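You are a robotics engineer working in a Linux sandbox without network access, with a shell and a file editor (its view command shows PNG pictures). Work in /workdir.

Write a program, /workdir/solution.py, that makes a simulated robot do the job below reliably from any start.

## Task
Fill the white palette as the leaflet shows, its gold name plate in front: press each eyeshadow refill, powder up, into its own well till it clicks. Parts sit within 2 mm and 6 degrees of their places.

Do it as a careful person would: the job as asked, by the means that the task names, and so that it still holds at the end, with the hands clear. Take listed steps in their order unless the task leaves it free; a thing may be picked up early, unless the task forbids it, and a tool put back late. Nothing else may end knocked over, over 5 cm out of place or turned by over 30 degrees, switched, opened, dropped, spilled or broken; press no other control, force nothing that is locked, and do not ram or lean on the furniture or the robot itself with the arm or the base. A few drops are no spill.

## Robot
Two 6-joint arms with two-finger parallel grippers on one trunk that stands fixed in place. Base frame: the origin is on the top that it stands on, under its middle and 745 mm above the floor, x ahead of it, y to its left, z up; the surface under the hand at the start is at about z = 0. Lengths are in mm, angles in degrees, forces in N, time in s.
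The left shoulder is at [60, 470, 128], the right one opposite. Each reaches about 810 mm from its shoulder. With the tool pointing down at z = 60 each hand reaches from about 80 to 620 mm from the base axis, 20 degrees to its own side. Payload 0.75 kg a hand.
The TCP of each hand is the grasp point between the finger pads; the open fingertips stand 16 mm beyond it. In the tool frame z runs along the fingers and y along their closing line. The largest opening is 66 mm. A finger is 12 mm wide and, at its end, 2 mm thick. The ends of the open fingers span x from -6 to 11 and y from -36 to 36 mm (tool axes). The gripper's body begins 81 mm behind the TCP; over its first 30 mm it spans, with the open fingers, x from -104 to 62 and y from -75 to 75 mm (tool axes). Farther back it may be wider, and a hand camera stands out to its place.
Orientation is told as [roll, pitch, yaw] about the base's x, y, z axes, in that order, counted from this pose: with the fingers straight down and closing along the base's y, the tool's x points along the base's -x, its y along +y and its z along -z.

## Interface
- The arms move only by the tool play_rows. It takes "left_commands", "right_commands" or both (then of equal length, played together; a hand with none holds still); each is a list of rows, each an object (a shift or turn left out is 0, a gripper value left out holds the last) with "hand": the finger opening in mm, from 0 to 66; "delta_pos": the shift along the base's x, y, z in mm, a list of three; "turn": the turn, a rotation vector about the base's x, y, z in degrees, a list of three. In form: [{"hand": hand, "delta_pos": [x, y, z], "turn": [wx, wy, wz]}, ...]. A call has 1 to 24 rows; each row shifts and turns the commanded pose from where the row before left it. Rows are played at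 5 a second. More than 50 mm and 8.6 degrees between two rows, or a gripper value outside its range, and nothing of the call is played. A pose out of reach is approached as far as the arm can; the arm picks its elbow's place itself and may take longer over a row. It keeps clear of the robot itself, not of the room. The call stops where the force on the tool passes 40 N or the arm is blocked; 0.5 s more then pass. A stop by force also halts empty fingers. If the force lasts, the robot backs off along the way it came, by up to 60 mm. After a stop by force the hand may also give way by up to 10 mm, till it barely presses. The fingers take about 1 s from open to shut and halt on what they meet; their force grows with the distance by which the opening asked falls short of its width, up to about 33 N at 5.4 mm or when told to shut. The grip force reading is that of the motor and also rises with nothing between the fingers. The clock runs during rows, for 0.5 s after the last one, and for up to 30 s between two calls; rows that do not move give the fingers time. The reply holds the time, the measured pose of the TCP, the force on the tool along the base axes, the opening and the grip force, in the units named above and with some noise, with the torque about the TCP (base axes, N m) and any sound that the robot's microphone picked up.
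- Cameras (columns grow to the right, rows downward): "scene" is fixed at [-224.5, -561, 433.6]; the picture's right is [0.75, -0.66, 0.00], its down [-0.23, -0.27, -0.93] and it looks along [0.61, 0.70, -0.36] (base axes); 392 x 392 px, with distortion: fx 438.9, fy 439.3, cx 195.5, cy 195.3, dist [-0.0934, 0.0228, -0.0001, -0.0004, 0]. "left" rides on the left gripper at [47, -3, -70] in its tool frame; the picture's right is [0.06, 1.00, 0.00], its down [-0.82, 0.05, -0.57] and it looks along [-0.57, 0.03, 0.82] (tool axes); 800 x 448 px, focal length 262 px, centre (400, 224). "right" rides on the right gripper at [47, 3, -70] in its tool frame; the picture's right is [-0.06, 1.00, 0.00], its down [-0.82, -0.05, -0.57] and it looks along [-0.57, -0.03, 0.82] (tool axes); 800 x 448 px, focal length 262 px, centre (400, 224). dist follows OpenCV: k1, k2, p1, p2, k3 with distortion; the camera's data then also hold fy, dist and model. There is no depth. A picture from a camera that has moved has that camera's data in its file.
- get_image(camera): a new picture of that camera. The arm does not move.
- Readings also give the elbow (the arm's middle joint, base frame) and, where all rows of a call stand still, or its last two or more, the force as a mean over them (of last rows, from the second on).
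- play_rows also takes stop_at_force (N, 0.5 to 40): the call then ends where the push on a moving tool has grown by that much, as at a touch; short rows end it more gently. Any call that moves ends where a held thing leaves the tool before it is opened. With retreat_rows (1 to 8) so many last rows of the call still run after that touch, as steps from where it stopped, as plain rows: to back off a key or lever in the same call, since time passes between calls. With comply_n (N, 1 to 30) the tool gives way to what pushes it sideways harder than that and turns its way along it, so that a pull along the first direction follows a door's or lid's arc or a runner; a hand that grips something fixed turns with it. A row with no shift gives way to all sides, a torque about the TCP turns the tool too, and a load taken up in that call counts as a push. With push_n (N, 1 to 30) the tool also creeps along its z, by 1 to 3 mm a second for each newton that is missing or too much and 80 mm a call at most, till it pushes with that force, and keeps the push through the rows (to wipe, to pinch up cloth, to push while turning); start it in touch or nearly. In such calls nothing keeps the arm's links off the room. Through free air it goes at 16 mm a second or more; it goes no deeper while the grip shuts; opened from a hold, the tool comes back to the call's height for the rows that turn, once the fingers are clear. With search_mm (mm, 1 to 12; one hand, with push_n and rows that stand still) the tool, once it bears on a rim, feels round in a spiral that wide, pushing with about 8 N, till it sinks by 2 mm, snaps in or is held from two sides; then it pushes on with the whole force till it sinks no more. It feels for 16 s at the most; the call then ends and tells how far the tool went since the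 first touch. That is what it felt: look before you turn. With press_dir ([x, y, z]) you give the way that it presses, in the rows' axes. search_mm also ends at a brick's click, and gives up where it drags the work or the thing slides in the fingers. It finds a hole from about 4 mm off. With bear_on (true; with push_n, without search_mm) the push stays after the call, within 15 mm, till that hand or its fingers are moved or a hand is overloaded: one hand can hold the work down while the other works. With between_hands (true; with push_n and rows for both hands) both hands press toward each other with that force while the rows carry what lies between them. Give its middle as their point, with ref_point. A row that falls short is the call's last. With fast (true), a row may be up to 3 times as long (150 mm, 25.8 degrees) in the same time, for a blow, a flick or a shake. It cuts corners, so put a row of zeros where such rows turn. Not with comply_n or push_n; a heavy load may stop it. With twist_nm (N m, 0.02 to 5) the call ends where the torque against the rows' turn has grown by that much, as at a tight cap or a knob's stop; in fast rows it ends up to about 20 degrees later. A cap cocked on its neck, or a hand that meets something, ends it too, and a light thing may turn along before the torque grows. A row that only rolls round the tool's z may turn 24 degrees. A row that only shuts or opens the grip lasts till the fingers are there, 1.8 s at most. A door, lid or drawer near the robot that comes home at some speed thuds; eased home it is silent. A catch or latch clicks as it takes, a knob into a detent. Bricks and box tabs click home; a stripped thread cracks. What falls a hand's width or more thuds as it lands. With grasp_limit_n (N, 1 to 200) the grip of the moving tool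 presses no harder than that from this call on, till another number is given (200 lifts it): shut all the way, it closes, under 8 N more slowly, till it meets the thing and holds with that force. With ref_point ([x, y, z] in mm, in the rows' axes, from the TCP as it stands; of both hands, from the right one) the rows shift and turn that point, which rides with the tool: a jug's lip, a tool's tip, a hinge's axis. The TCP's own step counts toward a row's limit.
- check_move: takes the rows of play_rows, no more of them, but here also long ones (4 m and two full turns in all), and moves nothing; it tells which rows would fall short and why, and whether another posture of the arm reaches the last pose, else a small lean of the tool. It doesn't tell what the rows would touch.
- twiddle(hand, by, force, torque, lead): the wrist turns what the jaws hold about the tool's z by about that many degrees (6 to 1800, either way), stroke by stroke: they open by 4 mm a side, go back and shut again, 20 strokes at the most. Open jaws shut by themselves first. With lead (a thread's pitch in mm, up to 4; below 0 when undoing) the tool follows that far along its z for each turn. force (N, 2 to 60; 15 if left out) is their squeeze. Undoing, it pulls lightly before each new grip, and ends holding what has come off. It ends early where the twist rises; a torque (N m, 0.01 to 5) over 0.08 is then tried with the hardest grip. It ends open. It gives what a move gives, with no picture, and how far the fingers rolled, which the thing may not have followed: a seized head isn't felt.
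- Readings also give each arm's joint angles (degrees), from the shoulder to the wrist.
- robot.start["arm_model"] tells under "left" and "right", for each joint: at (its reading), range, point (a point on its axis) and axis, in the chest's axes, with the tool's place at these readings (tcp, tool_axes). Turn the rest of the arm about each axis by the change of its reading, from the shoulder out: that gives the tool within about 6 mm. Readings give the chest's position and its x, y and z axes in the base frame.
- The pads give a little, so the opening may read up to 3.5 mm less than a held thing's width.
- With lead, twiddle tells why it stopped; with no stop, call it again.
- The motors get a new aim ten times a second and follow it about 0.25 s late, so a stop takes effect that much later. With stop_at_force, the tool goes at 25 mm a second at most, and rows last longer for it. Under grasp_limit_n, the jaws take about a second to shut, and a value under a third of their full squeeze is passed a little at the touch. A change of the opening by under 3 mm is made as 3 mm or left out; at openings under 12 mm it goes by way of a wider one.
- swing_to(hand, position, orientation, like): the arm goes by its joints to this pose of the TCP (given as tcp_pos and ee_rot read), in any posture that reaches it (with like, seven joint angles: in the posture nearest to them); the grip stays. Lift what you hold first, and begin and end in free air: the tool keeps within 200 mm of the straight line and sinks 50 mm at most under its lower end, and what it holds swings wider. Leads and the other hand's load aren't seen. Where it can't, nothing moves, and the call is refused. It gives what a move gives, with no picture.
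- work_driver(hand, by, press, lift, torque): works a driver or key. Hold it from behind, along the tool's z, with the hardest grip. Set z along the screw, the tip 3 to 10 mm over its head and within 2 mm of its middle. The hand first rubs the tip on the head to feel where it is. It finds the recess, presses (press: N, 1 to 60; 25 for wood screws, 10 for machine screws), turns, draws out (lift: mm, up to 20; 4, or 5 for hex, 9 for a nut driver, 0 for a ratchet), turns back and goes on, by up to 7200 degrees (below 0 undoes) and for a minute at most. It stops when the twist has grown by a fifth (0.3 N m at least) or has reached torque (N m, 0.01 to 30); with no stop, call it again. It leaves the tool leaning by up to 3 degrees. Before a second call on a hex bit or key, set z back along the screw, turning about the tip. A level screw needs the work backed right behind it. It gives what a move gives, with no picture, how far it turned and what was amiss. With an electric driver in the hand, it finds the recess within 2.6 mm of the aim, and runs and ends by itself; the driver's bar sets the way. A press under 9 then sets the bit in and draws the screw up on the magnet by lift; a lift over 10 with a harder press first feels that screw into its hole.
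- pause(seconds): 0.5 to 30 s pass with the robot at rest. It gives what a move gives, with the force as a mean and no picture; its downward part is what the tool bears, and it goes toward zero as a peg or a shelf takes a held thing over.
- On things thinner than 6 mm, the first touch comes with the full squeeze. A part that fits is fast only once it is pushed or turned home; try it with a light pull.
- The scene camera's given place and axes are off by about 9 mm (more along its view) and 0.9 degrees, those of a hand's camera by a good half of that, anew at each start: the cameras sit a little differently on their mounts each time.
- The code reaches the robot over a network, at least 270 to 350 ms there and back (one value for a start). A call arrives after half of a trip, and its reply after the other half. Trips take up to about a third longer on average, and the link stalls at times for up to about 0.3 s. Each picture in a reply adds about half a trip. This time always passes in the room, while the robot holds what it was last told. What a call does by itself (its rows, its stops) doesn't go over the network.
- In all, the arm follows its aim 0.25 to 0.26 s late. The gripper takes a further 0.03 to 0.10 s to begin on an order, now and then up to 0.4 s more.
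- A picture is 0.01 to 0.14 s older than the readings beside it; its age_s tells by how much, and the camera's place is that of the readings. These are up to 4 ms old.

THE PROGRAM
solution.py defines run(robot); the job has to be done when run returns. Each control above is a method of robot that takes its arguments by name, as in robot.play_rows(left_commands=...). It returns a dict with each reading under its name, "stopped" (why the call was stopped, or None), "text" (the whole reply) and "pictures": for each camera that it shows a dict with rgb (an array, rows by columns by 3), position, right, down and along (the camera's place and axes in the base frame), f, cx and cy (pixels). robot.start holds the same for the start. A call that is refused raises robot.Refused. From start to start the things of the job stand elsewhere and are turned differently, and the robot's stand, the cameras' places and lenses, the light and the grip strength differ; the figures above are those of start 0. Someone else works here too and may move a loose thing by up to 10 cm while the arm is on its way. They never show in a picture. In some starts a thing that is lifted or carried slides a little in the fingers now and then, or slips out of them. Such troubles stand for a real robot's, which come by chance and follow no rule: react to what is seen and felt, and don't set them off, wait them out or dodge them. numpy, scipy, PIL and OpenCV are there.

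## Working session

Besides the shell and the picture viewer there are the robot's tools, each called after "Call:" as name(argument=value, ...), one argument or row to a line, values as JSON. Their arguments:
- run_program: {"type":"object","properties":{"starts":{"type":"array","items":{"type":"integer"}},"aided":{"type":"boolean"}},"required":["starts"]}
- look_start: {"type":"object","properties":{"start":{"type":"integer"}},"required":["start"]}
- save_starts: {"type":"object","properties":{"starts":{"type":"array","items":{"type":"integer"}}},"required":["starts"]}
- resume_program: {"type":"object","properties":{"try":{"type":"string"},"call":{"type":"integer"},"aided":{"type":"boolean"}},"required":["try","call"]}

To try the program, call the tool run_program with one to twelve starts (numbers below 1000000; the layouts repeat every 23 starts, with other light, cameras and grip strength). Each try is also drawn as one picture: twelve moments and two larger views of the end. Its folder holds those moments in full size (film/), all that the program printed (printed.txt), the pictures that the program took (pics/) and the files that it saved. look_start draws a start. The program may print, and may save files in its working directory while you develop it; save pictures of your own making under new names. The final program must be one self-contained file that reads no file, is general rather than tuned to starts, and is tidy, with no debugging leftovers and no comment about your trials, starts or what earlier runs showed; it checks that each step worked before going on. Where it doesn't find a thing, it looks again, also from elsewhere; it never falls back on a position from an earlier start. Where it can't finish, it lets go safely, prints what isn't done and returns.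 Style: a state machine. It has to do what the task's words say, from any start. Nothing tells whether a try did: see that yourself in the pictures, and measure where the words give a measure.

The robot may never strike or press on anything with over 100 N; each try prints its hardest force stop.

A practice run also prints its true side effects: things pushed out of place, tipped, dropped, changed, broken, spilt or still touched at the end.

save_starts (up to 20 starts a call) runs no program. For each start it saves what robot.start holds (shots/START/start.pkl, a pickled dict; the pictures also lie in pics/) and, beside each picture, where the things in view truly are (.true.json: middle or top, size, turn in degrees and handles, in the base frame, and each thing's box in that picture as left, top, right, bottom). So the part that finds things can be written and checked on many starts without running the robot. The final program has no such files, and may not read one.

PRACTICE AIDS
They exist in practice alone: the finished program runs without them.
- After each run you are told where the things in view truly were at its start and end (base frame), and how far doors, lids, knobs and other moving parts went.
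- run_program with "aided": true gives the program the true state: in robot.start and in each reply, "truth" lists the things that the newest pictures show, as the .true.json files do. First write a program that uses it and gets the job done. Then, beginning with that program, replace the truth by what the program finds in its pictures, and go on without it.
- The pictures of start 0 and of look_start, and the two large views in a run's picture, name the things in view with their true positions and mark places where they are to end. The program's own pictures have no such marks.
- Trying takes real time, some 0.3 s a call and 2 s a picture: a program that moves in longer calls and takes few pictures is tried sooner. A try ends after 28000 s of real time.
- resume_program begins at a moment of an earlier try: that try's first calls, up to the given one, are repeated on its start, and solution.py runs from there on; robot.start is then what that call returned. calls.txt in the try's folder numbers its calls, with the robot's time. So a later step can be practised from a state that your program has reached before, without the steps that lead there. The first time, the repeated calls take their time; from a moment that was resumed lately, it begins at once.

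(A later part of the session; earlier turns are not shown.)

```bash
cd /workdir; wc -l src/*.py; cat src/a_base.py
```

```text
  249 src/a_base.py
  296 src/b_see.py
  229 src/c_arm.py
  505 src/d_job.py
 1279 total
"""Fills the palette with the eyeshadow refills as its leaflet shows.

Lengths are in mm, angles in degrees, poses are 4 x 4 matrices. A refill's pose is that of the
middle of its powder; the palette's is that of the middle of its top, with y away from the name plate.
"""
import itertools
from collections import Counter
from dataclasses import dataclass

import cv2
import numpy as np
from numpy.linalg import inv, norm
from scipy.ndimage import gaussian_filter1d, maximum_filter
from scipy.spatial.transform import Rotation

BOARD_TOP = 9.0
PALETTE_TOP = 25.0
PALETTE_HALF = np.array([75.0, 83.0])
WELL_HALF = 15.4
WELLS = [np.array([x, y, 0.0]) for y in (54, 8, -38) for x in (46, 0, -46)]  # in the order of the leaflet's steps
REFILL_HEIGHT = 13.0
STANDS_OUT = 6.0  # a seated refill above the palette
POWDER_HALF = 13.27
TIP = np.array([3.2, 0.0, 16.0])  # between the fingertips, in the tool frame
FINGER = np.array([[-2, 0, 16], [8.3, 0, 16], [8.3, 2, 16], [20, 21, -37], [28, 27, -47], [24, 21, -67],
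                   [1, 47, -66], [-35, 9, -68], [-20, 5, -45]])  # its outline as the hand's camera sees it
DOWN = np.diag([-1.0, 1.0, -1.0])  # the tool's axes at zero roll, pitch and yaw
SIDES = np.array([[1.0, 0, 0], [0, 1, 0], [-1, 0, 0], [0, -1, 0]])
CORNERS = SIDES + np.roll(SIDES, 1, 0)


# ---------------------------------------------------------------- geometry

def pose(R=np.eye(3), t=(0, 0, 0)):
    T = np.eye(4)
    T[:3, :3], T[:3, 3] = R, t
    return T


def turn(vector):
    return Rotation.from_rotvec(vector, degrees=True).as_matrix()


def turn_of(R):
    return Rotation.from_matrix(R).as_rotvec(degrees=True)


def yawed(angle):
    return turn([0, 0, angle])


def yaw_of(T):
    return np.degrees(np.arctan2(T[1, 0], T[0, 0]))


def tilt_of(T):
    return np.degrees(np.arccos(min(1.0, T[2, 2])))


def wrap(angle, period=360.0):
    return (angle + period / 2) % period - period / 2


def apply(T, points):
    return np.asarray(points, float) @ T[:3, :3].T + T[:3, 3]


def unit(v):
    return v / np.maximum(norm(v, axis=-1, keepdims=True), 1e-9)


def raised(T, height):
    return pose(t=[0, 0, height]) @ T


def difference(goal, T):
    """The shift and the turn that take T to goal."""
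    return np.r_[goal[:3, 3] - T[:3, 3], turn_of(goal[:3, :3] @ T[:3, :3].T)]


def grid(*spans):
    return np.stack(np.meshgrid(*spans, indexing='ij'), -1).astype(float)


def gap(T, half, points):
    """How far the points lie outside a rectangle at T, seen from above; below 0 inside it."""
    beyond = abs(apply(inv(T), points)[..., :2]) - half
    return norm(np.maximum(beyond, 0), axis=-1) + np.minimum(beyond.max(-1), 0)


def squared_up(T, yaw):
    """The pose of a square thing, counted from the side that comes nearest to that yaw."""
    return T @ pose(yawed(90 * np.round((yaw - yaw_of(T)) / 90)))


# ---------------------------------------------------------------- pictures and edges

def sample(image, uv):
    flat = np.asarray(uv, np.float32).reshape(-1, 2)
    padded = np.concatenate([flat, np.zeros((512 - len(flat) % 512, 2), np.float32)]).reshape(-1, 512, 2)
    out = cv2.remap(image, padded, None, cv2.INTER_LINEAR, borderMode=cv2.BORDER_REPLICATE)
    return out.reshape(-1, *image.shape[2:])[:len(flat)].reshape(*uv.shape[:-1], *image.shape[2:])


def blur(image, sigma):
    return cv2.GaussianBlur(image, (0, 0), sigma)


def grow(mask, by):
    return cv2.dilate(mask, np.ones((2 * by + 1, 2 * by + 1), np.uint8))


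class View:
    """A hand camera's picture. cam is the camera's pose; hidden marks what the fingers cover."""

    def __init__(self, picture):
        self.image = np.asarray(picture['rgb'], np.float32)
        self.soft = np.sqrt(self.image + 4)
        self.f = picture['f']
        self.centre = np.array([picture['cx'], picture['cy']]) - 0.5
        self.size = np.array(self.image.shape[1::-1])
        axes = np.array([picture['right'], picture['down'], picture['along']]).T
        self.read = pose(Rotation.from_matrix(axes).as_matrix(), picture['position'])
        self.cam = self.read
        self.hidden = np.zeros(self.image.shape[:2], np.uint8)

    def pixel(self, Q):
        return Q[..., :2] / np.maximum(Q[..., 2:], 1.0) * self.f + self.centre

    def project(self, T, points):
        """Where the points of a thing at T (camera frame) show."""
        return self.pixel(apply(T, points))

    def shows(self, uv, hidden):
        return ((uv > 4) & (uv < self.size - 5)).all(-1) & (sample(hidden, uv) == 0)

    def hide_fingers(self, tool, opening):
        for side in (-1, 1):
            outline = self.project(tool, (FINGER + [0, opening / 2, 0]) * [1, side, 1])
            cv2.fillPoly(self.hidden, [outline.round().astype(np.int32)], 1)

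    def hide_refill(self, mask, T, height=REFILL_HEIGHT):
        corners = apply(T, grid((-15, 15), (-15, 15), (0, -height)).reshape(-1, 3))
        if corners[:, 2].min() > 1:
            cv2.fillConvexPoly(mask, cv2.convexHull(self.pixel(corners).round().astype(np.int32)), 1)

    def from_above(self, image, z, step):
        """The image laid on the level plane at z: its points, its values and where it is seen."""
        points = grid(np.arange(120, 500, step), np.arange(-560, 560, step), [z])[:, :, 0]
        Q = apply(inv(self.cam), points)
        uv = self.pixel(Q)
        return points, sample(image, uv), self.shows(uv, grow(self.hidden, 3)) & (Q[..., 2] > 20)


class Edges:
    """Points on a model's edges, each with the edge's direction and the way out of its face."""

    def __init__(self, points=(), along=(), out=()):
        self.points, self.along, self.out = (np.array(a, float).reshape(-1, 3) for a in (points, along, out))

    def __len__(self):
        return len(self.points)

    def __getitem__(self, k):
        return Edges(self.points[k], self.along[k], self.out[k])

    def __add__(self, other):
        return Edges(np.r_[self.points, other.points], np.r_[self.along, other.along], np.r_[self.out, other.out])

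    def frame(self, view, T):
        """Each point's pixel, with the edge's tangent and outward normal in the picture."""
        uv = view.project(T, self.points)
        t = unit(view.project(T, self.points + 0.1 * self.along) - uv)
        n = np.c_[t[:, 1], -t[:, 0]]
        return uv, t, n * np.sign(np.sum(n * (view.project(T, self.points + 0.1 * self.out) - uv), 1))[:, None]


def line(a, b, out, step):
    a, b = np.array(a, float), np.array(b, float)
    count = int(norm(b - a) / step) + 1
    return Edges(np.linspace(a, b, count), [unit(b - a)] * count, [out] * count)


def rectangle(centre, half, step, trim, sign=1):
    edges, half = Edges(), np.r_[half, 0]
    for d, e in zip(SIDES, np.roll(SIDES, -1, 0)):
        middle, span = centre + d * half, e * (half - trim)
        edges += line(middle - span, middle + span, sign * d, step)
    return edges


def find_edges(view, image, edges, T, reach, least, first=False):
    """Seeks each edge along its normal: a fall in a grey image, any change in a colour image.

    Takes the strongest one nearby or, with first, the innermost clear one. Returns pixels, normals and success.
    """
    uv, t, n = edges.frame(view, T)
    s = np.arange(-reach - 3, reach + 3.01, 0.5)
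    across = uv[:, None] + n[:, None] * s[:, None]
    profile = np.mean([sample(image, across + t[:, None] * k) for k in range(-2, 3)], 0)
    slope = 2 * gaussian_filter1d(profile, 1.4, axis=1, order=1)
    slope = norm(slope, axis=2) if slope.ndim == 3 else -slope
    peaks = slope * ((slope >= np.roll(slope, 1, 1)) & (slope > np.roll(slope, -1, 1)) & (slope > least) & (abs(s) <= reach))
    if first:
        k = (peaks > 0.4 * peaks.max(1, keepdims=True)).argmax(1)
    else:
        k = (peaks * np.exp(-0.5 * (s / reach) ** 2)).argmax(1)
    a, b, c = (slope[np.arange(len(k)), k + d] for d in (-1, 0, 1))
    offset = s[k] + np.clip(0.25 * (a - c) / np.minimum(a - 2 * b + c, -1e-9), -0.5, 0.5)
    return uv + n * offset[:, None], n, peaks.max(1) > 0


def fit_pose(view, T, points, seen, normals, scale, prior, slack):
    """Robust least squares for a thing's pose in the camera; slack is how far it may lie from prior."""
    hold = 0.25 / np.r_[slack[:3], np.radians(slack[3:])] ** 2
    for _ in range(5):
        Q = apply(T, points)
        miss = np.sum((view.pixel(Q) - seen) * normals, 1)
        d = (np.c_[normals, -np.sum(normals * Q[:, :2], 1) / Q[:, 2]] * view.f / Q[:, 2:]) @ T[:3, :3]
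        J = np.c_[d, np.cross(points, d)]
        weight = 1 / (1 + (miss / scale) ** 2) ** 2
        off = inv(prior) @ T
        pull = hold * np.r_[off[:3, 3], np.radians(turn_of(off[:3, :3]))]
        step = -np.linalg.solve(J.T @ (J * weight[:, None]) + np.diag(hold), J.T @ (weight * miss) + pull)
        T = T @ pose(turn(np.degrees(step[3:])), step[:3])
    return T, abs(np.sum((view.project(T, points) - seen) * normals, 1))


# ---------------------------------------------------------------- finding the fingers

def find_fingers(view, nominal, opening):
    """The tool's pose in its camera, from the outline of the open fingertips, and the share of it that fits."""
    edges = Edges()
    for s in (-1, 1):
        y = s * opening / 2
        edges += line([0.3, y, 16], [6.2, y, 16], [0, s, 0], 0.8)
        edges += line([-1.88, y, 14.5], [-4.0, y, 2], [0, s, 0], 1.1)
        edges += line([8.6, y + s * 1.8, 14.5], [10.9, y + s * 1.8, 8], [-1, 0, 0], 0.8)
    image = view.image.max(2)
    smooth = np.minimum(blur(image, 1.5), np.median(image[:image.shape[0] // 2]))
    shifts = grid(*[np.arange(-25, 25.1, 1.25)] * 3).reshape(-1, 3)
    n = edges[::2].frame(view, nominal)[2]
    uv = view.project(nominal, edges[::2].points + shifts[:, None])
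    score = (sample(smooth, uv - 2.5 * n) + sample(smooth, uv - 7 * n) - 2 * sample(smooth, uv + 2.5 * n)).mean(1)
    T = nominal @ pose(t=shifts[score.argmax()])
    for reach in (4, 3, 2):
        seen, n, ok = find_edges(view, image, edges, T, reach, 1.5)
        T, miss = fit_pose(view, T, edges.points[ok], seen[ok], n[ok], 0.8, nominal, [20, 20, 20, 0.5, 0.1, 0.5])
    return T, np.sum(miss < 0.8) / len(edges)
```

```bash
cd /workdir; cat src/b_see.py
```

```text
# ---------------------------------------------------------------- colours and the leaflet

PLATE = grid(np.arange(-50, 51, 5), (-73, -66), [0]).reshape(-1, 3)


def shade(colour, ground):
    """A colour against the neutral ground beside it: two hues and, counting less, the brightness."""
    r, g, b = np.moveaxis(np.log((colour + 8) / (ground + 8)), -1, 0)
    return np.stack([r - g, 0.7 * (g - b), 0.17 * (r + g + b)], -1)


def unlikeness(seen, wanted):
    """Under 1 where two shades may be the same powder."""
    play = 0.11 + 0.15 * norm(wanted[..., :2], axis=-1)
    return np.hypot(norm((seen - wanted)[..., :2], axis=-1) / play, (seen - wanted)[..., 2] / 0.25)


def is_gold(tint):
    return tint[1] > 0.2 and 0 < tint[0] < tint[1]


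def printed_squares(view):
    """The middles of the small, solid patches that are darker than what is around them."""
    dark = blur(view.image.min(2), 0.6)
    ink = dark < 0.7 * cv2.morphologyEx(dark, cv2.MORPH_CLOSE, np.ones((31, 31), np.uint8))
    ink = cv2.morphologyEx(ink.astype(np.uint8), cv2.MORPH_OPEN, np.ones((5, 5), np.uint8))
    _, _, stats, middles = cv2.connectedComponentsWithStats(ink, connectivity=4)
    width, height, area = stats[:, 2:].T
    return middles[(area > 50) & (area < 1000) & (area > 0.45 * np.maximum(width, height) ** 2)]


def read_leaflet(view):
    """The shade for each well, from the leaflet's picture of the full palette, or None."""
    wells = np.array(WELLS)[:, :2]
    patch = grid(*[np.arange(-6, 7, 3)] * 2).reshape(-1, 2)
    between = grid((-23, 23), (31, -15)).reshape(-1, 1, 2) + patch / 3
    squares = printed_squares(view)
    best, clearest = None, 0.15
    for middle in squares:
        for x, y in itertools.permutations(sorted(squares - middle, key=norm)[1:7], 2):
            if x[1] * y[0] - x[0] * y[1] < 0.8 * norm(x) * norm(y) or not 0.6 < norm(x) / norm(y) < 1.7:
                continue
            misses = norm((middle + (wells - wells[4]) / 46 @ [x, y])[:, None] - squares, axis=2)
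            hit = misses.min(1) < 0.25 * norm(x)
            H = cv2.findHomography(wells[hit], squares[misses.argmin(1)[hit]])[0] if hit.sum() >= 7 else None
            if H is None:
                continue
            uv = [cv2.perspectiveTransform(points, H) for points in (wells[:, None] + patch, between, PLATE[None, :, :2])]
            if not all(view.shows(points, view.hidden).all() for points in uv):
                continue
            colours, paper, plate = (np.median(sample(view.image, points), 1) for points in uv)
            shades = shade(colours, paper.mean(0))
            apart = np.sort(norm(shades[:, None] - shades, axis=2), 1)[:, 1].min()
            if is_gold(shade(plate[0], paper.mean(0))) and apart > clearest:
                best, clearest = shades, apart
    return best


# ---------------------------------------------------------------- finding the palette

OUTLINE = rectangle(np.zeros(3), PALETTE_HALF, 4, 12)
PLATE_RIM = rectangle(np.array([0, -69.5, 0.1]), (60, 7.5), 3, 2, -1)


def well_rims(wells):
    return sum((rectangle(WELLS[k], (WELL_HALF, WELL_HALF), 2.5, 2.5, -1) for k in wells), Edges())


def fit_palette(view, T, filled, empty, reaches, slack):
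    """Refines the palette's pose in the camera.

    Returns it, how many more edge points fit than miss, and the share that fits in the worse of its two directions.
    """
    prior, grey = T, view.image.min(2)
    white = OUTLINE + well_rims(empty)
    facing = np.sum((inv(T)[:3, 3] - OUTLINE.points) * OUTLINE.out, 1) > 0
    white.points[:len(OUTLINE), 2] -= facing * (PALETTE_TOP - BOARD_TOP)  # a side that faces the camera ends at its foot
    tinted = sum((rectangle(WELLS[k] + [0, 0, STANDS_OUT], (POWDER_HALF, POWDER_HALF), 4, 3) for k in filled), PLATE_RIM)
    edges = white + tinted
    for reach in reaches:
        hidden = view.hidden.copy()
        for k in filled:
            view.hide_refill(hidden, T @ pose(t=WELLS[k] + [0, 0, STANDS_OUT + 1]), STANDS_OUT + 1)
        found = find_edges(view, grey, white, T, reach, 1.5), find_edges(view, view.soft, tinted, T, reach, 0.12, True)
        seen, n, ok = (np.concatenate(a) for a in zip(*found))
        visible = np.r_[view.shows(view.project(T, white.points), grow(hidden, 4)),
                        view.shows(view.project(T, tinted.points), grow(view.hidden, 4))] & (apply(T, edges.points)[:, 2] > 20)
        ok &= visible
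        T, miss = fit_pose(view, T, edges.points[ok], seen[ok], n[ok], max(0.7, reach / 2.5), prior, slack)
    good = np.zeros(len(edges), bool)
    good[ok] = miss < 1.0
    ways = abs(edges.out[:, :2]).T > 0.5
    return T, 2 * good.sum() - visible.sum(), min(good[way].sum() / max(30, visible[way].sum()) for way in ways)


def palette_guesses(view, empty, near=None, step=2.0):
    """The likeliest poses of the palette, near a given one or anywhere, by its edges in the view from above."""
    points, flat, seen = view.from_above(np.log(view.image.min(2) + 20), PALETTE_TOP, step)
    slope = np.dstack(np.gradient(blur(flat, 1.0)))
    slope = blur(slope * seen[..., None] / (norm(slope, axis=2, keepdims=True) + 0.04), 1.0)
    edges = OUTLINE + OUTLINE + PLATE_RIM + well_rims(empty)
    half = int(115 / step)
    slope = cv2.copyMakeBorder(slope, half, half, half, half, cv2.BORDER_CONSTANT)
    allowed = True if near is None else norm(points - near[:3, 3], axis=2) < 25
    found = []
    for yaw in np.arange(0, 360, 6) if near is None else yaw_of(near) + np.arange(-9, 10, 3):
        R = yawed(yaw)
        template = np.zeros((2 * half + 1, 2 * half + 1, 2), np.float32)
        cells = ((edges.points @ R.T)[:, :2] / step).round().astype(int) + half
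        np.add.at(template, tuple(cells.T), -(edges.out @ R.T)[:, :2])
        score = cv2.matchTemplate(slope, template, cv2.TM_CCORR) * allowed
        found.append((score.max(), pose(R, points[np.unravel_index(score.argmax(), score.shape)])))
    scores = np.array([score for score, _ in found])
    best = np.flatnonzero(scores == maximum_filter(scores, 7, mode='wrap'))
    return [found[k][1] for k in sorted(best, key=lambda k: -scores[k])[:6]]


def shows_plate(view, T):
    """Whether the name plate is in view, and gold, where a palette at T has it."""
    plate, white = (view.project(T, PLATE * [1, y, 1] + [0, shift, 0]) for y, shift in ((1, 0), (0, -58)))
    seen = view.shows(plate, view.hidden)
    return seen.sum() >= 10 and is_gold(shade(*(np.median(sample(view.image, uv[seen]), 0) for uv in (plate, white))))


def find_palette(view, filled, empty, guess=None):
    """The palette's pose in the camera, or None. Seeks it at the guess (base frame), near it, then everywhere."""
    def fits(guesses, reaches=(8, 6, 4, 3, 2, 2), slack=(30, 30, 20, 5, 5, 10)):
        return [fit_palette(view, inv(view.cam) @ G, filled, empty, reaches, slack) for G in guesses]

    def right_way_round(T):
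        return guess is not None and abs(wrap(yaw_of(view.cam @ T) - yaw_of(guess))) < 35 or shows_plate(view, T)

    searches = [lambda: fits(palette_guesses(view, empty))]
    if guess is not None:
        searches[:0] = [lambda: fits([guess], (10, 7, 5, 3, 2), (10, 10, 3, 1, 1, 5)),
                        lambda: fits(palette_guesses(view, empty, guess))]
    found = []
    for search in searches:
        found += [(T, score, share) for T, score, share in search() if tilt_of(view.cam @ T) < 10 and right_way_round(T)]
        T, score, share = max(found, key=lambda fit: fit[1], default=(None, 0, 0))
        if score > 95 and share > 0.8:
            break
    return T if score > 95 and share > 0.66 else None


# ---------------------------------------------------------------- finding the refills

FLAT = [5, 5, 0.3, 0.2, 0.2, 5]  # the slack of a fit where the refill lies flat
SLIDING = [3, 0.5, 2, 0.3, 2, 0.5]  # where it is between the fingers
ANYHOW = [5, 5, 3, 4, 4, 5]


def refill_edges(T):
    """The powder's outline, and the body's outline as the camera sees it from where it is."""
    eye, body = inv(T)[:3, 3], Edges()
    for d, e in zip(SIDES, np.roll(SIDES, -1, 0)):
        if eye @ d > 24:
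            foot = 14.75 * d - [0, 0, 12.5]
            body += line(foot - 12.5 * e, foot + 12.5 * e, d, 1.2)
        if (eye @ d > 15) != (eye @ e > 15):
            corner = 14.8 * (d + e)
            body += line(corner - [0, 0, 3.5], corner - [0, 0, 11.5], e if eye @ d > 15 else d, 1.0)
    return rectangle(np.zeros(3), (POWDER_HALF, POWDER_HALF), 1.2, 1.5), body


def search_refill(view, guesses, radius):
    """Slides each guess (camera frame) in its own plane to where a plain square shows best. The best come first."""
    scale = view.f / guesses[0][2, 3]
    gx, gy = (cv2.Sobel(blur(view.soft, 0.8), -1, *d) / 8 for d in ((1, 0), (0, 1)))
    tensor = blur(np.dstack([(gx * gx).sum(2), (gx * gy).sum(2), (gy * gy).sum(2)]), max(0.6, 0.4 * scale))
    span = np.arange(-radius, radius + 0.1, 0.75)
    shifts = grid(span, span, [0]).reshape(-1, 3)
    rim = rectangle(np.zeros(3), (13.7, 13.7), 4, 2)
    inner = rim.points * (1 - max(2.0, 3.5 / scale) / 13.7)
    found = []
    for T in guesses:
        n = rim.frame(view, T)[2]
        across = np.c_[n[:, 0] ** 2, 2 * n[:, 0] * n[:, 1], n[:, 1] ** 2]
        edge, plain = (abs((sample(tensor, view.project(T, P + shifts[:, None])) * across).sum(2)) ** 0.25
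                       for P in (rim.points, inner))
        sides = (edge - plain).reshape(len(shifts), 4, -1).mean(2)
        score = sides.mean(1) + sides.min(1)
        found.append((score.max(), T @ pose(t=shifts[score.argmax()])))
    return sorted(found, key=lambda f: -f[0])


def fit_refill(view, T, slack, whole):
    """Refines a refill's pose in the camera, by its powder or its whole outline. Returns it and the share that fits."""
    prior = T
    for reach in np.maximum(2, np.round(np.array([3, 2.5, 2, 1.6]) * view.f / T[2, 3]) / 2):
        powder, body = refill_edges(T)
        parts = [(powder, True)] + [(body, False)] * (whole and len(body) > 0)
        points = np.vstack([edges.points for edges, _ in parts])
        found = [find_edges(view, view.soft, edges, T, reach, 0.12, first) for edges, first in parts]
        seen, n, ok = (np.concatenate(a) for a in zip(*found))
        ok &= view.shows(seen, view.hidden)
        T, miss = fit_pose(view, T, points[ok], seen[ok], n[ok], max(0.8, reach / 2.5), prior, slack)
    good = np.zeros(len(points))
    good[ok] = miss < max(1.0, 0.5 * view.f / T[2, 3])
    return T, good[:len(powder)].mean()


def measure_refill(view, guesses, radius, slack, whole=True):
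    """The pose of the refill near the guesses (all in the base frame), and how clearly it shows."""
    found = search_refill(view, [inv(view.cam) @ G for G in guesses], radius)[:3]
    fits = [fit_refill(view, T, slack, whole) for _, T in found]
    T, share = max(fits, key=lambda fit: fit[1])
    return view.cam @ T, share * search_refill(view, [T], 1.5)[0][0]


def follow_slide(view, known):
    """Where a held refill is now (camera frame), given where it was, or None if it does not show."""
    def shift(T):
        return norm(view.project(T, 13 * CORNERS) - view.project(known, 13 * CORNERS), axis=1).mean() * known[2, 3] / view.f

    near, near_share = fit_refill(view, known, SLIDING, True)
    if shift(near) < 1.3 and near_share > 0.55:
        return known
    guesses = [known @ pose(turn([0, angle, 0]), [0, 0, z]) for angle in (0, -9, 9, -18, 18) for z in (0, -3, -6)]
    fits = [fit_refill(view, T, SLIDING, True) for _, T in search_refill(view, guesses, 6)[:6]] + [(near, near_share + 0.08)]
    T, share = max(fits, key=lambda fit: fit[1])
    return None if share < 0.5 else T if shift(T) > 1.3 else known


def turned_a_little(T):
    return [T @ pose(yawed(angle)) for angle in (0, -3, 3, -7, 7)]


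def powder_colours(view, T):
    return sample(view.image, view.project(inv(view.cam) @ T, grid(*[np.arange(-9, 10, 3)] * 2, [0]).reshape(-1, 3)))


@dataclass
class Sighting:
    """A refill as it was seen. flat tells that it lies flat on the board."""
    pose: np.ndarray
    shade: np.ndarray
    clearness: float
    flat: bool


class Overview:
    """A picture laid on the plane of the refills' powder, in which they stand out from the board by their shade."""
    CLEAR = 0.22

    def __init__(self, view, palette):
        self.view, self.palette = view, palette
        self.points, self.flat, self.seen = view.from_above(view.image, BOARD_TOP + REFILL_HEIGHT, 2.0)
        self.seen &= norm(self.points - view.cam[:3, 3], axis=2) < 420
        self.bare = self.seen & (gap(palette, PALETTE_HALF, self.points) > 8)

    def ground(self, point):
        """The board's colour around the point."""
        near = np.argsort(norm(self.points[self.bare] - point, axis=1))[:2500]
        return np.median(self.flat[self.bare][near], 0)

    def patches(self):
        """The middles of the patches that are as large as a refill and tinted or black."""
        if self.bare.sum() < 500:
            return []
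        shades = shade(blur(self.flat, 1.0), self.ground(self.points[self.seen].mean(0)))
        standing_out = np.maximum(norm(shades[..., :2], axis=2), -0.4 * shades[..., 2]) * self.seen
        standing_out = blur(cv2.erode(standing_out, np.ones((9, 9), np.uint8)), 1.5)
        peaks = (standing_out == maximum_filter(standing_out, 15)) & (standing_out > 0.07)
        return self.points[peaks][np.argsort(-standing_out[peaks])[:14]]

    def sighting(self, point, heights, tilts):
        """The refill that the camera sees toward the point, with its powder at one of the heights, or None."""
        eye = self.view.cam[:3, 3]
        places = [eye + (point - eye) * (eye[2] - z) / (eye[2] - point[2]) for z in heights]
        guesses = [pose(yawed(yaw) @ turn(tilt), place) for place in places for tilt in tilts for yaw in range(0, 90, 10)]
        flat = len(guesses) == 9
        T, clearness = measure_refill(self.view, guesses, 9, FLAT if flat else ANYHOW, whole=flat)
        shades = shade(powder_colours(self.view, T), self.ground(point))
        tint = np.median(shades, 0)
        even = np.percentile(norm(shades - tint, axis=1), 80) < 0.1 + 0.1 * norm(tint)
        in_view = self.view.shows(self.view.project(inv(self.view.cam) @ T, 15 * CORNERS), self.view.hidden).all()
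        if clearness > self.CLEAR and even and in_view and (norm(tint[:2]) > 0.09 or tint[2] < -0.25):
            return Sighting(T, tint, clearness, flat)
        return None

    def on_board(self):
        """The refills that lie flat on the board."""
        found = [self.sighting(point, [BOARD_TOP + REFILL_HEIGHT], [np.zeros(3)])
                 for point in self.patches() if gap(self.palette, PALETTE_HALF, point) > 5]
        return [s for s in found if s and gap(self.palette, PALETTE_HALF, apply(s.pose, 13 * CORNERS)).min() > 0]

    def astray(self, wanted):
        """The refills of that shade that lie in a well, on the palette or against something."""
        tilts = [np.zeros(3), *(15 * SIDES), *(32 * SIDES)]
        places = [(point, pose(t=point)) for point in self.patches()]
        found = [self.sighting(point, (26, 32, 38), tilts) for point, T in places
                 if unlikeness(shade(np.median(powder_colours(self.view, T), 0), self.ground(point)), wanted) < 1.3]
        return [s for s in found if s]
```

```bash
cd /workdir; cat src/c_arm.py
```

```text
# ---------------------------------------------------------------- the arms

TRAVEL_HEIGHT = 60.0  # of the fingertips


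class Trouble(Exception):
    """A step did not go as it should."""


def hand_at(point, heading=0.0, lean=0.0):
    """The tool's pose with its fingertips at the point, leaning toward its camera's side."""
    R = yawed(heading) @ turn([0, -lean, 0]) @ DOWN
    return pose(R, np.asarray(point, float) - R @ TIP)


def heading_of(hand):
    return yaw_of(hand @ pose(DOWN))


def at_least(hand, height):
    """The hand's pose, raised as far as it takes to have the fingertips at that height."""
    return raised(hand, max(0.0, height - apply(hand, TIP)[2]))


class Kinematics:
    JOINTS = [0, 1, 3, 4, 5, 6]  # the third of the seven readings is fixed

    def __init__(self, start, side):
        model = {key: np.array(value) for key, value in start['arm_model'][side].items()}
        chest = pose(np.array(start['chest axes']).T, start['chest position'])
        self.at = model['at'][self.JOINTS]
        self.limits = model['range'][self.JOINTS]
        self.points = apply(chest, model['point'][self.JOINTS])
        self.axes = unit(model['axis'][self.JOINTS]) @ chest[:3, :3].T
        self.tool = chest @ pose(Rotation.from_matrix(model['tool_axes'].T).as_matrix(), model['tcp'])

    def forward(self, q):
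        """The tool's pose and its Jacobian."""
        T, axes, points = np.eye(4), [], []
        for axis, point, R in zip(self.axes, self.points, turn(self.axes * (q - self.at)[:, None])):
            axes.append(T[:3, :3] @ axis)
            points.append(apply(T, point))
            T = T @ pose(R, point - R @ point)
        T = T @ self.tool
        return T, np.vstack([np.radians(np.cross(axes, T[:3, 3] - points)).T, np.transpose(axes)])

    def inverse(self, goal, q):
        """The joint angles near q that reach the goal, or None."""
        q = np.array(q, float)
        for _ in range(20):
            T, J = self.forward(q)
            error = difference(goal, T)
            if abs(error).max() < 2e-3:
                return q
            step = np.linalg.solve(J.T @ J + 1e-4 * np.eye(6), J.T @ error)
            q += step * min(1, 20 / abs(step).max())
        return None


class Arm:
    """One arm with its camera. Poses in and out are true ones: the readings as corrected by what the camera saw.

    Friction lets each joint trail its aim by up to BAND, so every move aims that far beyond its goal.
    """
    BAND = np.array([0.17, 1.4, 0.32, 0.22, 0.3, 0.25])

    def __init__(self, robot, side, sounds):
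        self.robot, self.side, self.sounds = robot, side, sounds
        self.sign = 1 if side == 'left' else -1
        self.model = Kinematics(robot.start, side)
        self.shoulder = self.model.points[1]
        self.twist, self.shift = np.eye(3), np.zeros(3)
        self.take(robot.start)
        self.aim = self.q
        self.shut = False
        self.nominal = inv(View(robot.start['pictures'][side]).read) @ self.read
        self.tool, self.tool_fit = self.nominal, 0.0  # the tool in its camera, and how well the fingers showed it

    # ---- readings and pictures

    def take(self, reply):
        read = {key[len(self.side) + 1:]: value for key, value in reply.items() if key.startswith(self.side)}
        self.read = pose(Rotation.from_euler('xyz', read['ee_rot'], degrees=True).as_matrix() @ DOWN, read['tcp_pos'])
        angles = np.array(read['joint angles'])[Kinematics.JOINTS]
        self.q = self.model.inverse(self.read, angles)
        if self.q is None:
            self.q = angles
        self.opening = read['opening']
        self.listen(reply)

    def listen(self, reply):
        self.sounds += [text for text in reply.get('text', '').splitlines() if text.startswith('heard')]

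    def corrected(self, read):
        return pose(self.twist @ read[:3, :3], read[:3, 3] + self.shift)

    def as_read(self, T):
        return pose(self.twist.T @ T[:3, :3], T[:3, 3] - self.shift)

    @property
    def now(self):
        return self.corrected(self.read)

    def look(self):
        reply = self.robot.get_image(camera=self.side)
        self.listen(reply)
        return self.view_of(reply)

    def view_of(self, reply):
        view = View(reply['pictures'][self.side])
        if self.tool_fit < 0.8 and self.opening > 60:
            self.tool, self.tool_fit = max(find_fingers(view, self.nominal, self.opening),
                                           (self.tool, self.tool_fit), key=lambda fit: fit[1])
        view.hide_fingers(self.tool, self.opening)
        return self.place(view)

    def place(self, view):
        view.cam = self.corrected(view.read @ self.nominal) @ inv(self.tool)
        return view

    def level(self, view, palette):
        """Corrects tilt and height by the palette (camera frame), which lies flat. Returns its pose."""
        self.twist = turn(np.degrees(np.cross((view.cam @ palette)[:3, 2], [0, 0, 1]))) @ self.twist
        self.shift[2] += PALETTE_TOP - (self.place(view).cam @ palette)[2, 3]
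        return self.place(view).cam @ palette

    # ---- reach

    def bearing(self, T):
        """The direction from the shoulder to the pose."""
        x, y, _ = T[:3, 3] - self.shoulder
        return np.degrees(np.arctan2(y, x))

    def roll(self, hand):
        return wrap(heading_of(hand) - self.bearing(hand))

    def solve(self, goal, q):
        """The joint angles for a pose that is within reach, or None."""
        q = self.model.inverse(self.as_read(goal), q)
        if q is None or q[2] < 12 or (q < self.model.limits[:, 0] + 3).any() or (q > self.model.limits[:, 1] - 3).any():
            return None
        return q

    def strain(self, *goals):
        """How awkward the worst of the poses is; infinite for a nearly straight arm or a wound-up wrist."""
        worst = 0.0
        for goal in goals:
            seed = [-self.sign * self.bearing(goal), 30, 50, 0, 100, self.sign * self.roll(goal)]
            q = self.solve(goal, seed) if abs(seed[5]) < 140 else None
            if q is None or q[2] < 26:
                return np.inf
            worst = max(worst, max(0, 48 - q[2]) / 15 + (q[5] / 110) ** 2)
        return worst

    def path(self, goals, step):
        """The joint angles on the way through the goals. The way arcs round the shoulder, so it stays within reach."""
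        T, path = self.now, [self.q]
        for goal in goals:
            swing = self.bearing(goal) - self.bearing(T)
            spin = swing + self.roll(goal) - self.roll(T)
            rest = turn_of(yawed(-spin) @ goal[:3, :3] @ T[:3, :3].T)
            a, b = T[:3, 3] - self.shoulder, yawed(-swing) @ (goal[:3, 3] - self.shoulder)
            count = 1 + int(max(norm(goal[:3, 3] - T[:3, 3]) / step, (abs(spin) / 1.5 + norm(rest)) / min(3.8, step / 2)))
            for part in np.arange(1, count + 1) / count:
                point = self.shoulder + yawed(swing * part) @ (a + (b - a) * part)
                path.append(self.solve(pose(yawed(spin * part) @ turn(rest * part) @ T[:3, :3], point), path[-1]))
                if path[-1] is None:
                    raise Trouble(f'the {self.side} arm cannot reach {goal[:3, 3].round()}')
            T = goal

    # ---- moves

    def play(self, aims, way, opening=None, wait=0, free=True):
        """Plays one row for each aim. After a free move, where the joints came to rest tells what they aim at."""
        poses = [self.model.forward(aim)[0] for aim in (self.aim, *aims)]
        steps = [difference(b, a) for a, b in zip(poses, poses[1:])]
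        rows = [{'delta_pos': step[:3].tolist(), 'turn': step[3:].tolist()} for step in steps] + [{}] * wait
        if opening is not None:
            rows[0] = {**rows[0], 'hand': float(opening)}
            self.shut = opening == 0
        before = self.q
        try:
            reply = self.robot.play_rows(**{self.side + '_commands': rows})
        except self.robot.Refused as refusal:
            self.aim = self.q
            raise Trouble(f'a move was refused: {refusal}')
        self.take(reply)
        self.aim = aims[-1] if len(aims) else self.aim
        if reply['stopped'] or 'now the measured one' in reply['text']:
            self.aim = self.q
        elif free:
            slid = (self.q - before) * way > 0.15
            self.aim = np.where(slid, self.q + way * self.BAND, np.clip(self.aim, self.q - self.BAND, self.q + self.BAND))
        if reply['stopped']:
            raise Trouble(f"the {self.side} arm stopped: {reply['stopped']}")

    def move(self, *goals, step=22.0, opening=None, down=False):
        """Moves through the goals. With down, the hand is meant to bear on something and the shoulder keeps leaning."""
        path = self.path(goals, step)
        ways = np.clip(np.diff(path, axis=0) / 0.15, -1, 1)
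        if down:
            ways[:, 1] = 1
        aims = np.r_[path[:1] + ways[:1] * self.BAND, path[1:] + ways * self.BAND]
        for k in range(0, len(aims), 24):
            self.play(aims[k:k + 24], ways[min(k + 22, len(ways) - 1)], opening, free=not down)

    def grip(self, opening):
        self.play([], np.zeros(6), opening, wait=3, free=False)

    def rise(self, height=TRAVEL_HEIGHT):
        if apply(self.now, TIP)[2] < height - 8:
            self.move(at_least(self.now, height), step=10)

    def travel(self, goal, opening=None):
        """Goes to the goal above all that lies on the board."""
        way = [goal]
        if norm(difference(goal, self.now)[[0, 1, 5]]) > 25:
            self.rise()
            way = [at_least(goal, TRAVEL_HEIGHT)] + way * int(apply(goal, TIP)[2] < TRAVEL_HEIGHT)
        self.move(*way, step=28, opening=opening)

    def park(self):
        """Goes up and out to its own side."""
        goal = hand_at(self.shoulder * [1, 1, 0] + [240, -20 * self.sign, 170])
        if norm(goal[:3, 3] - self.now[:3, 3]) > 60:
            self.travel(goal)
```

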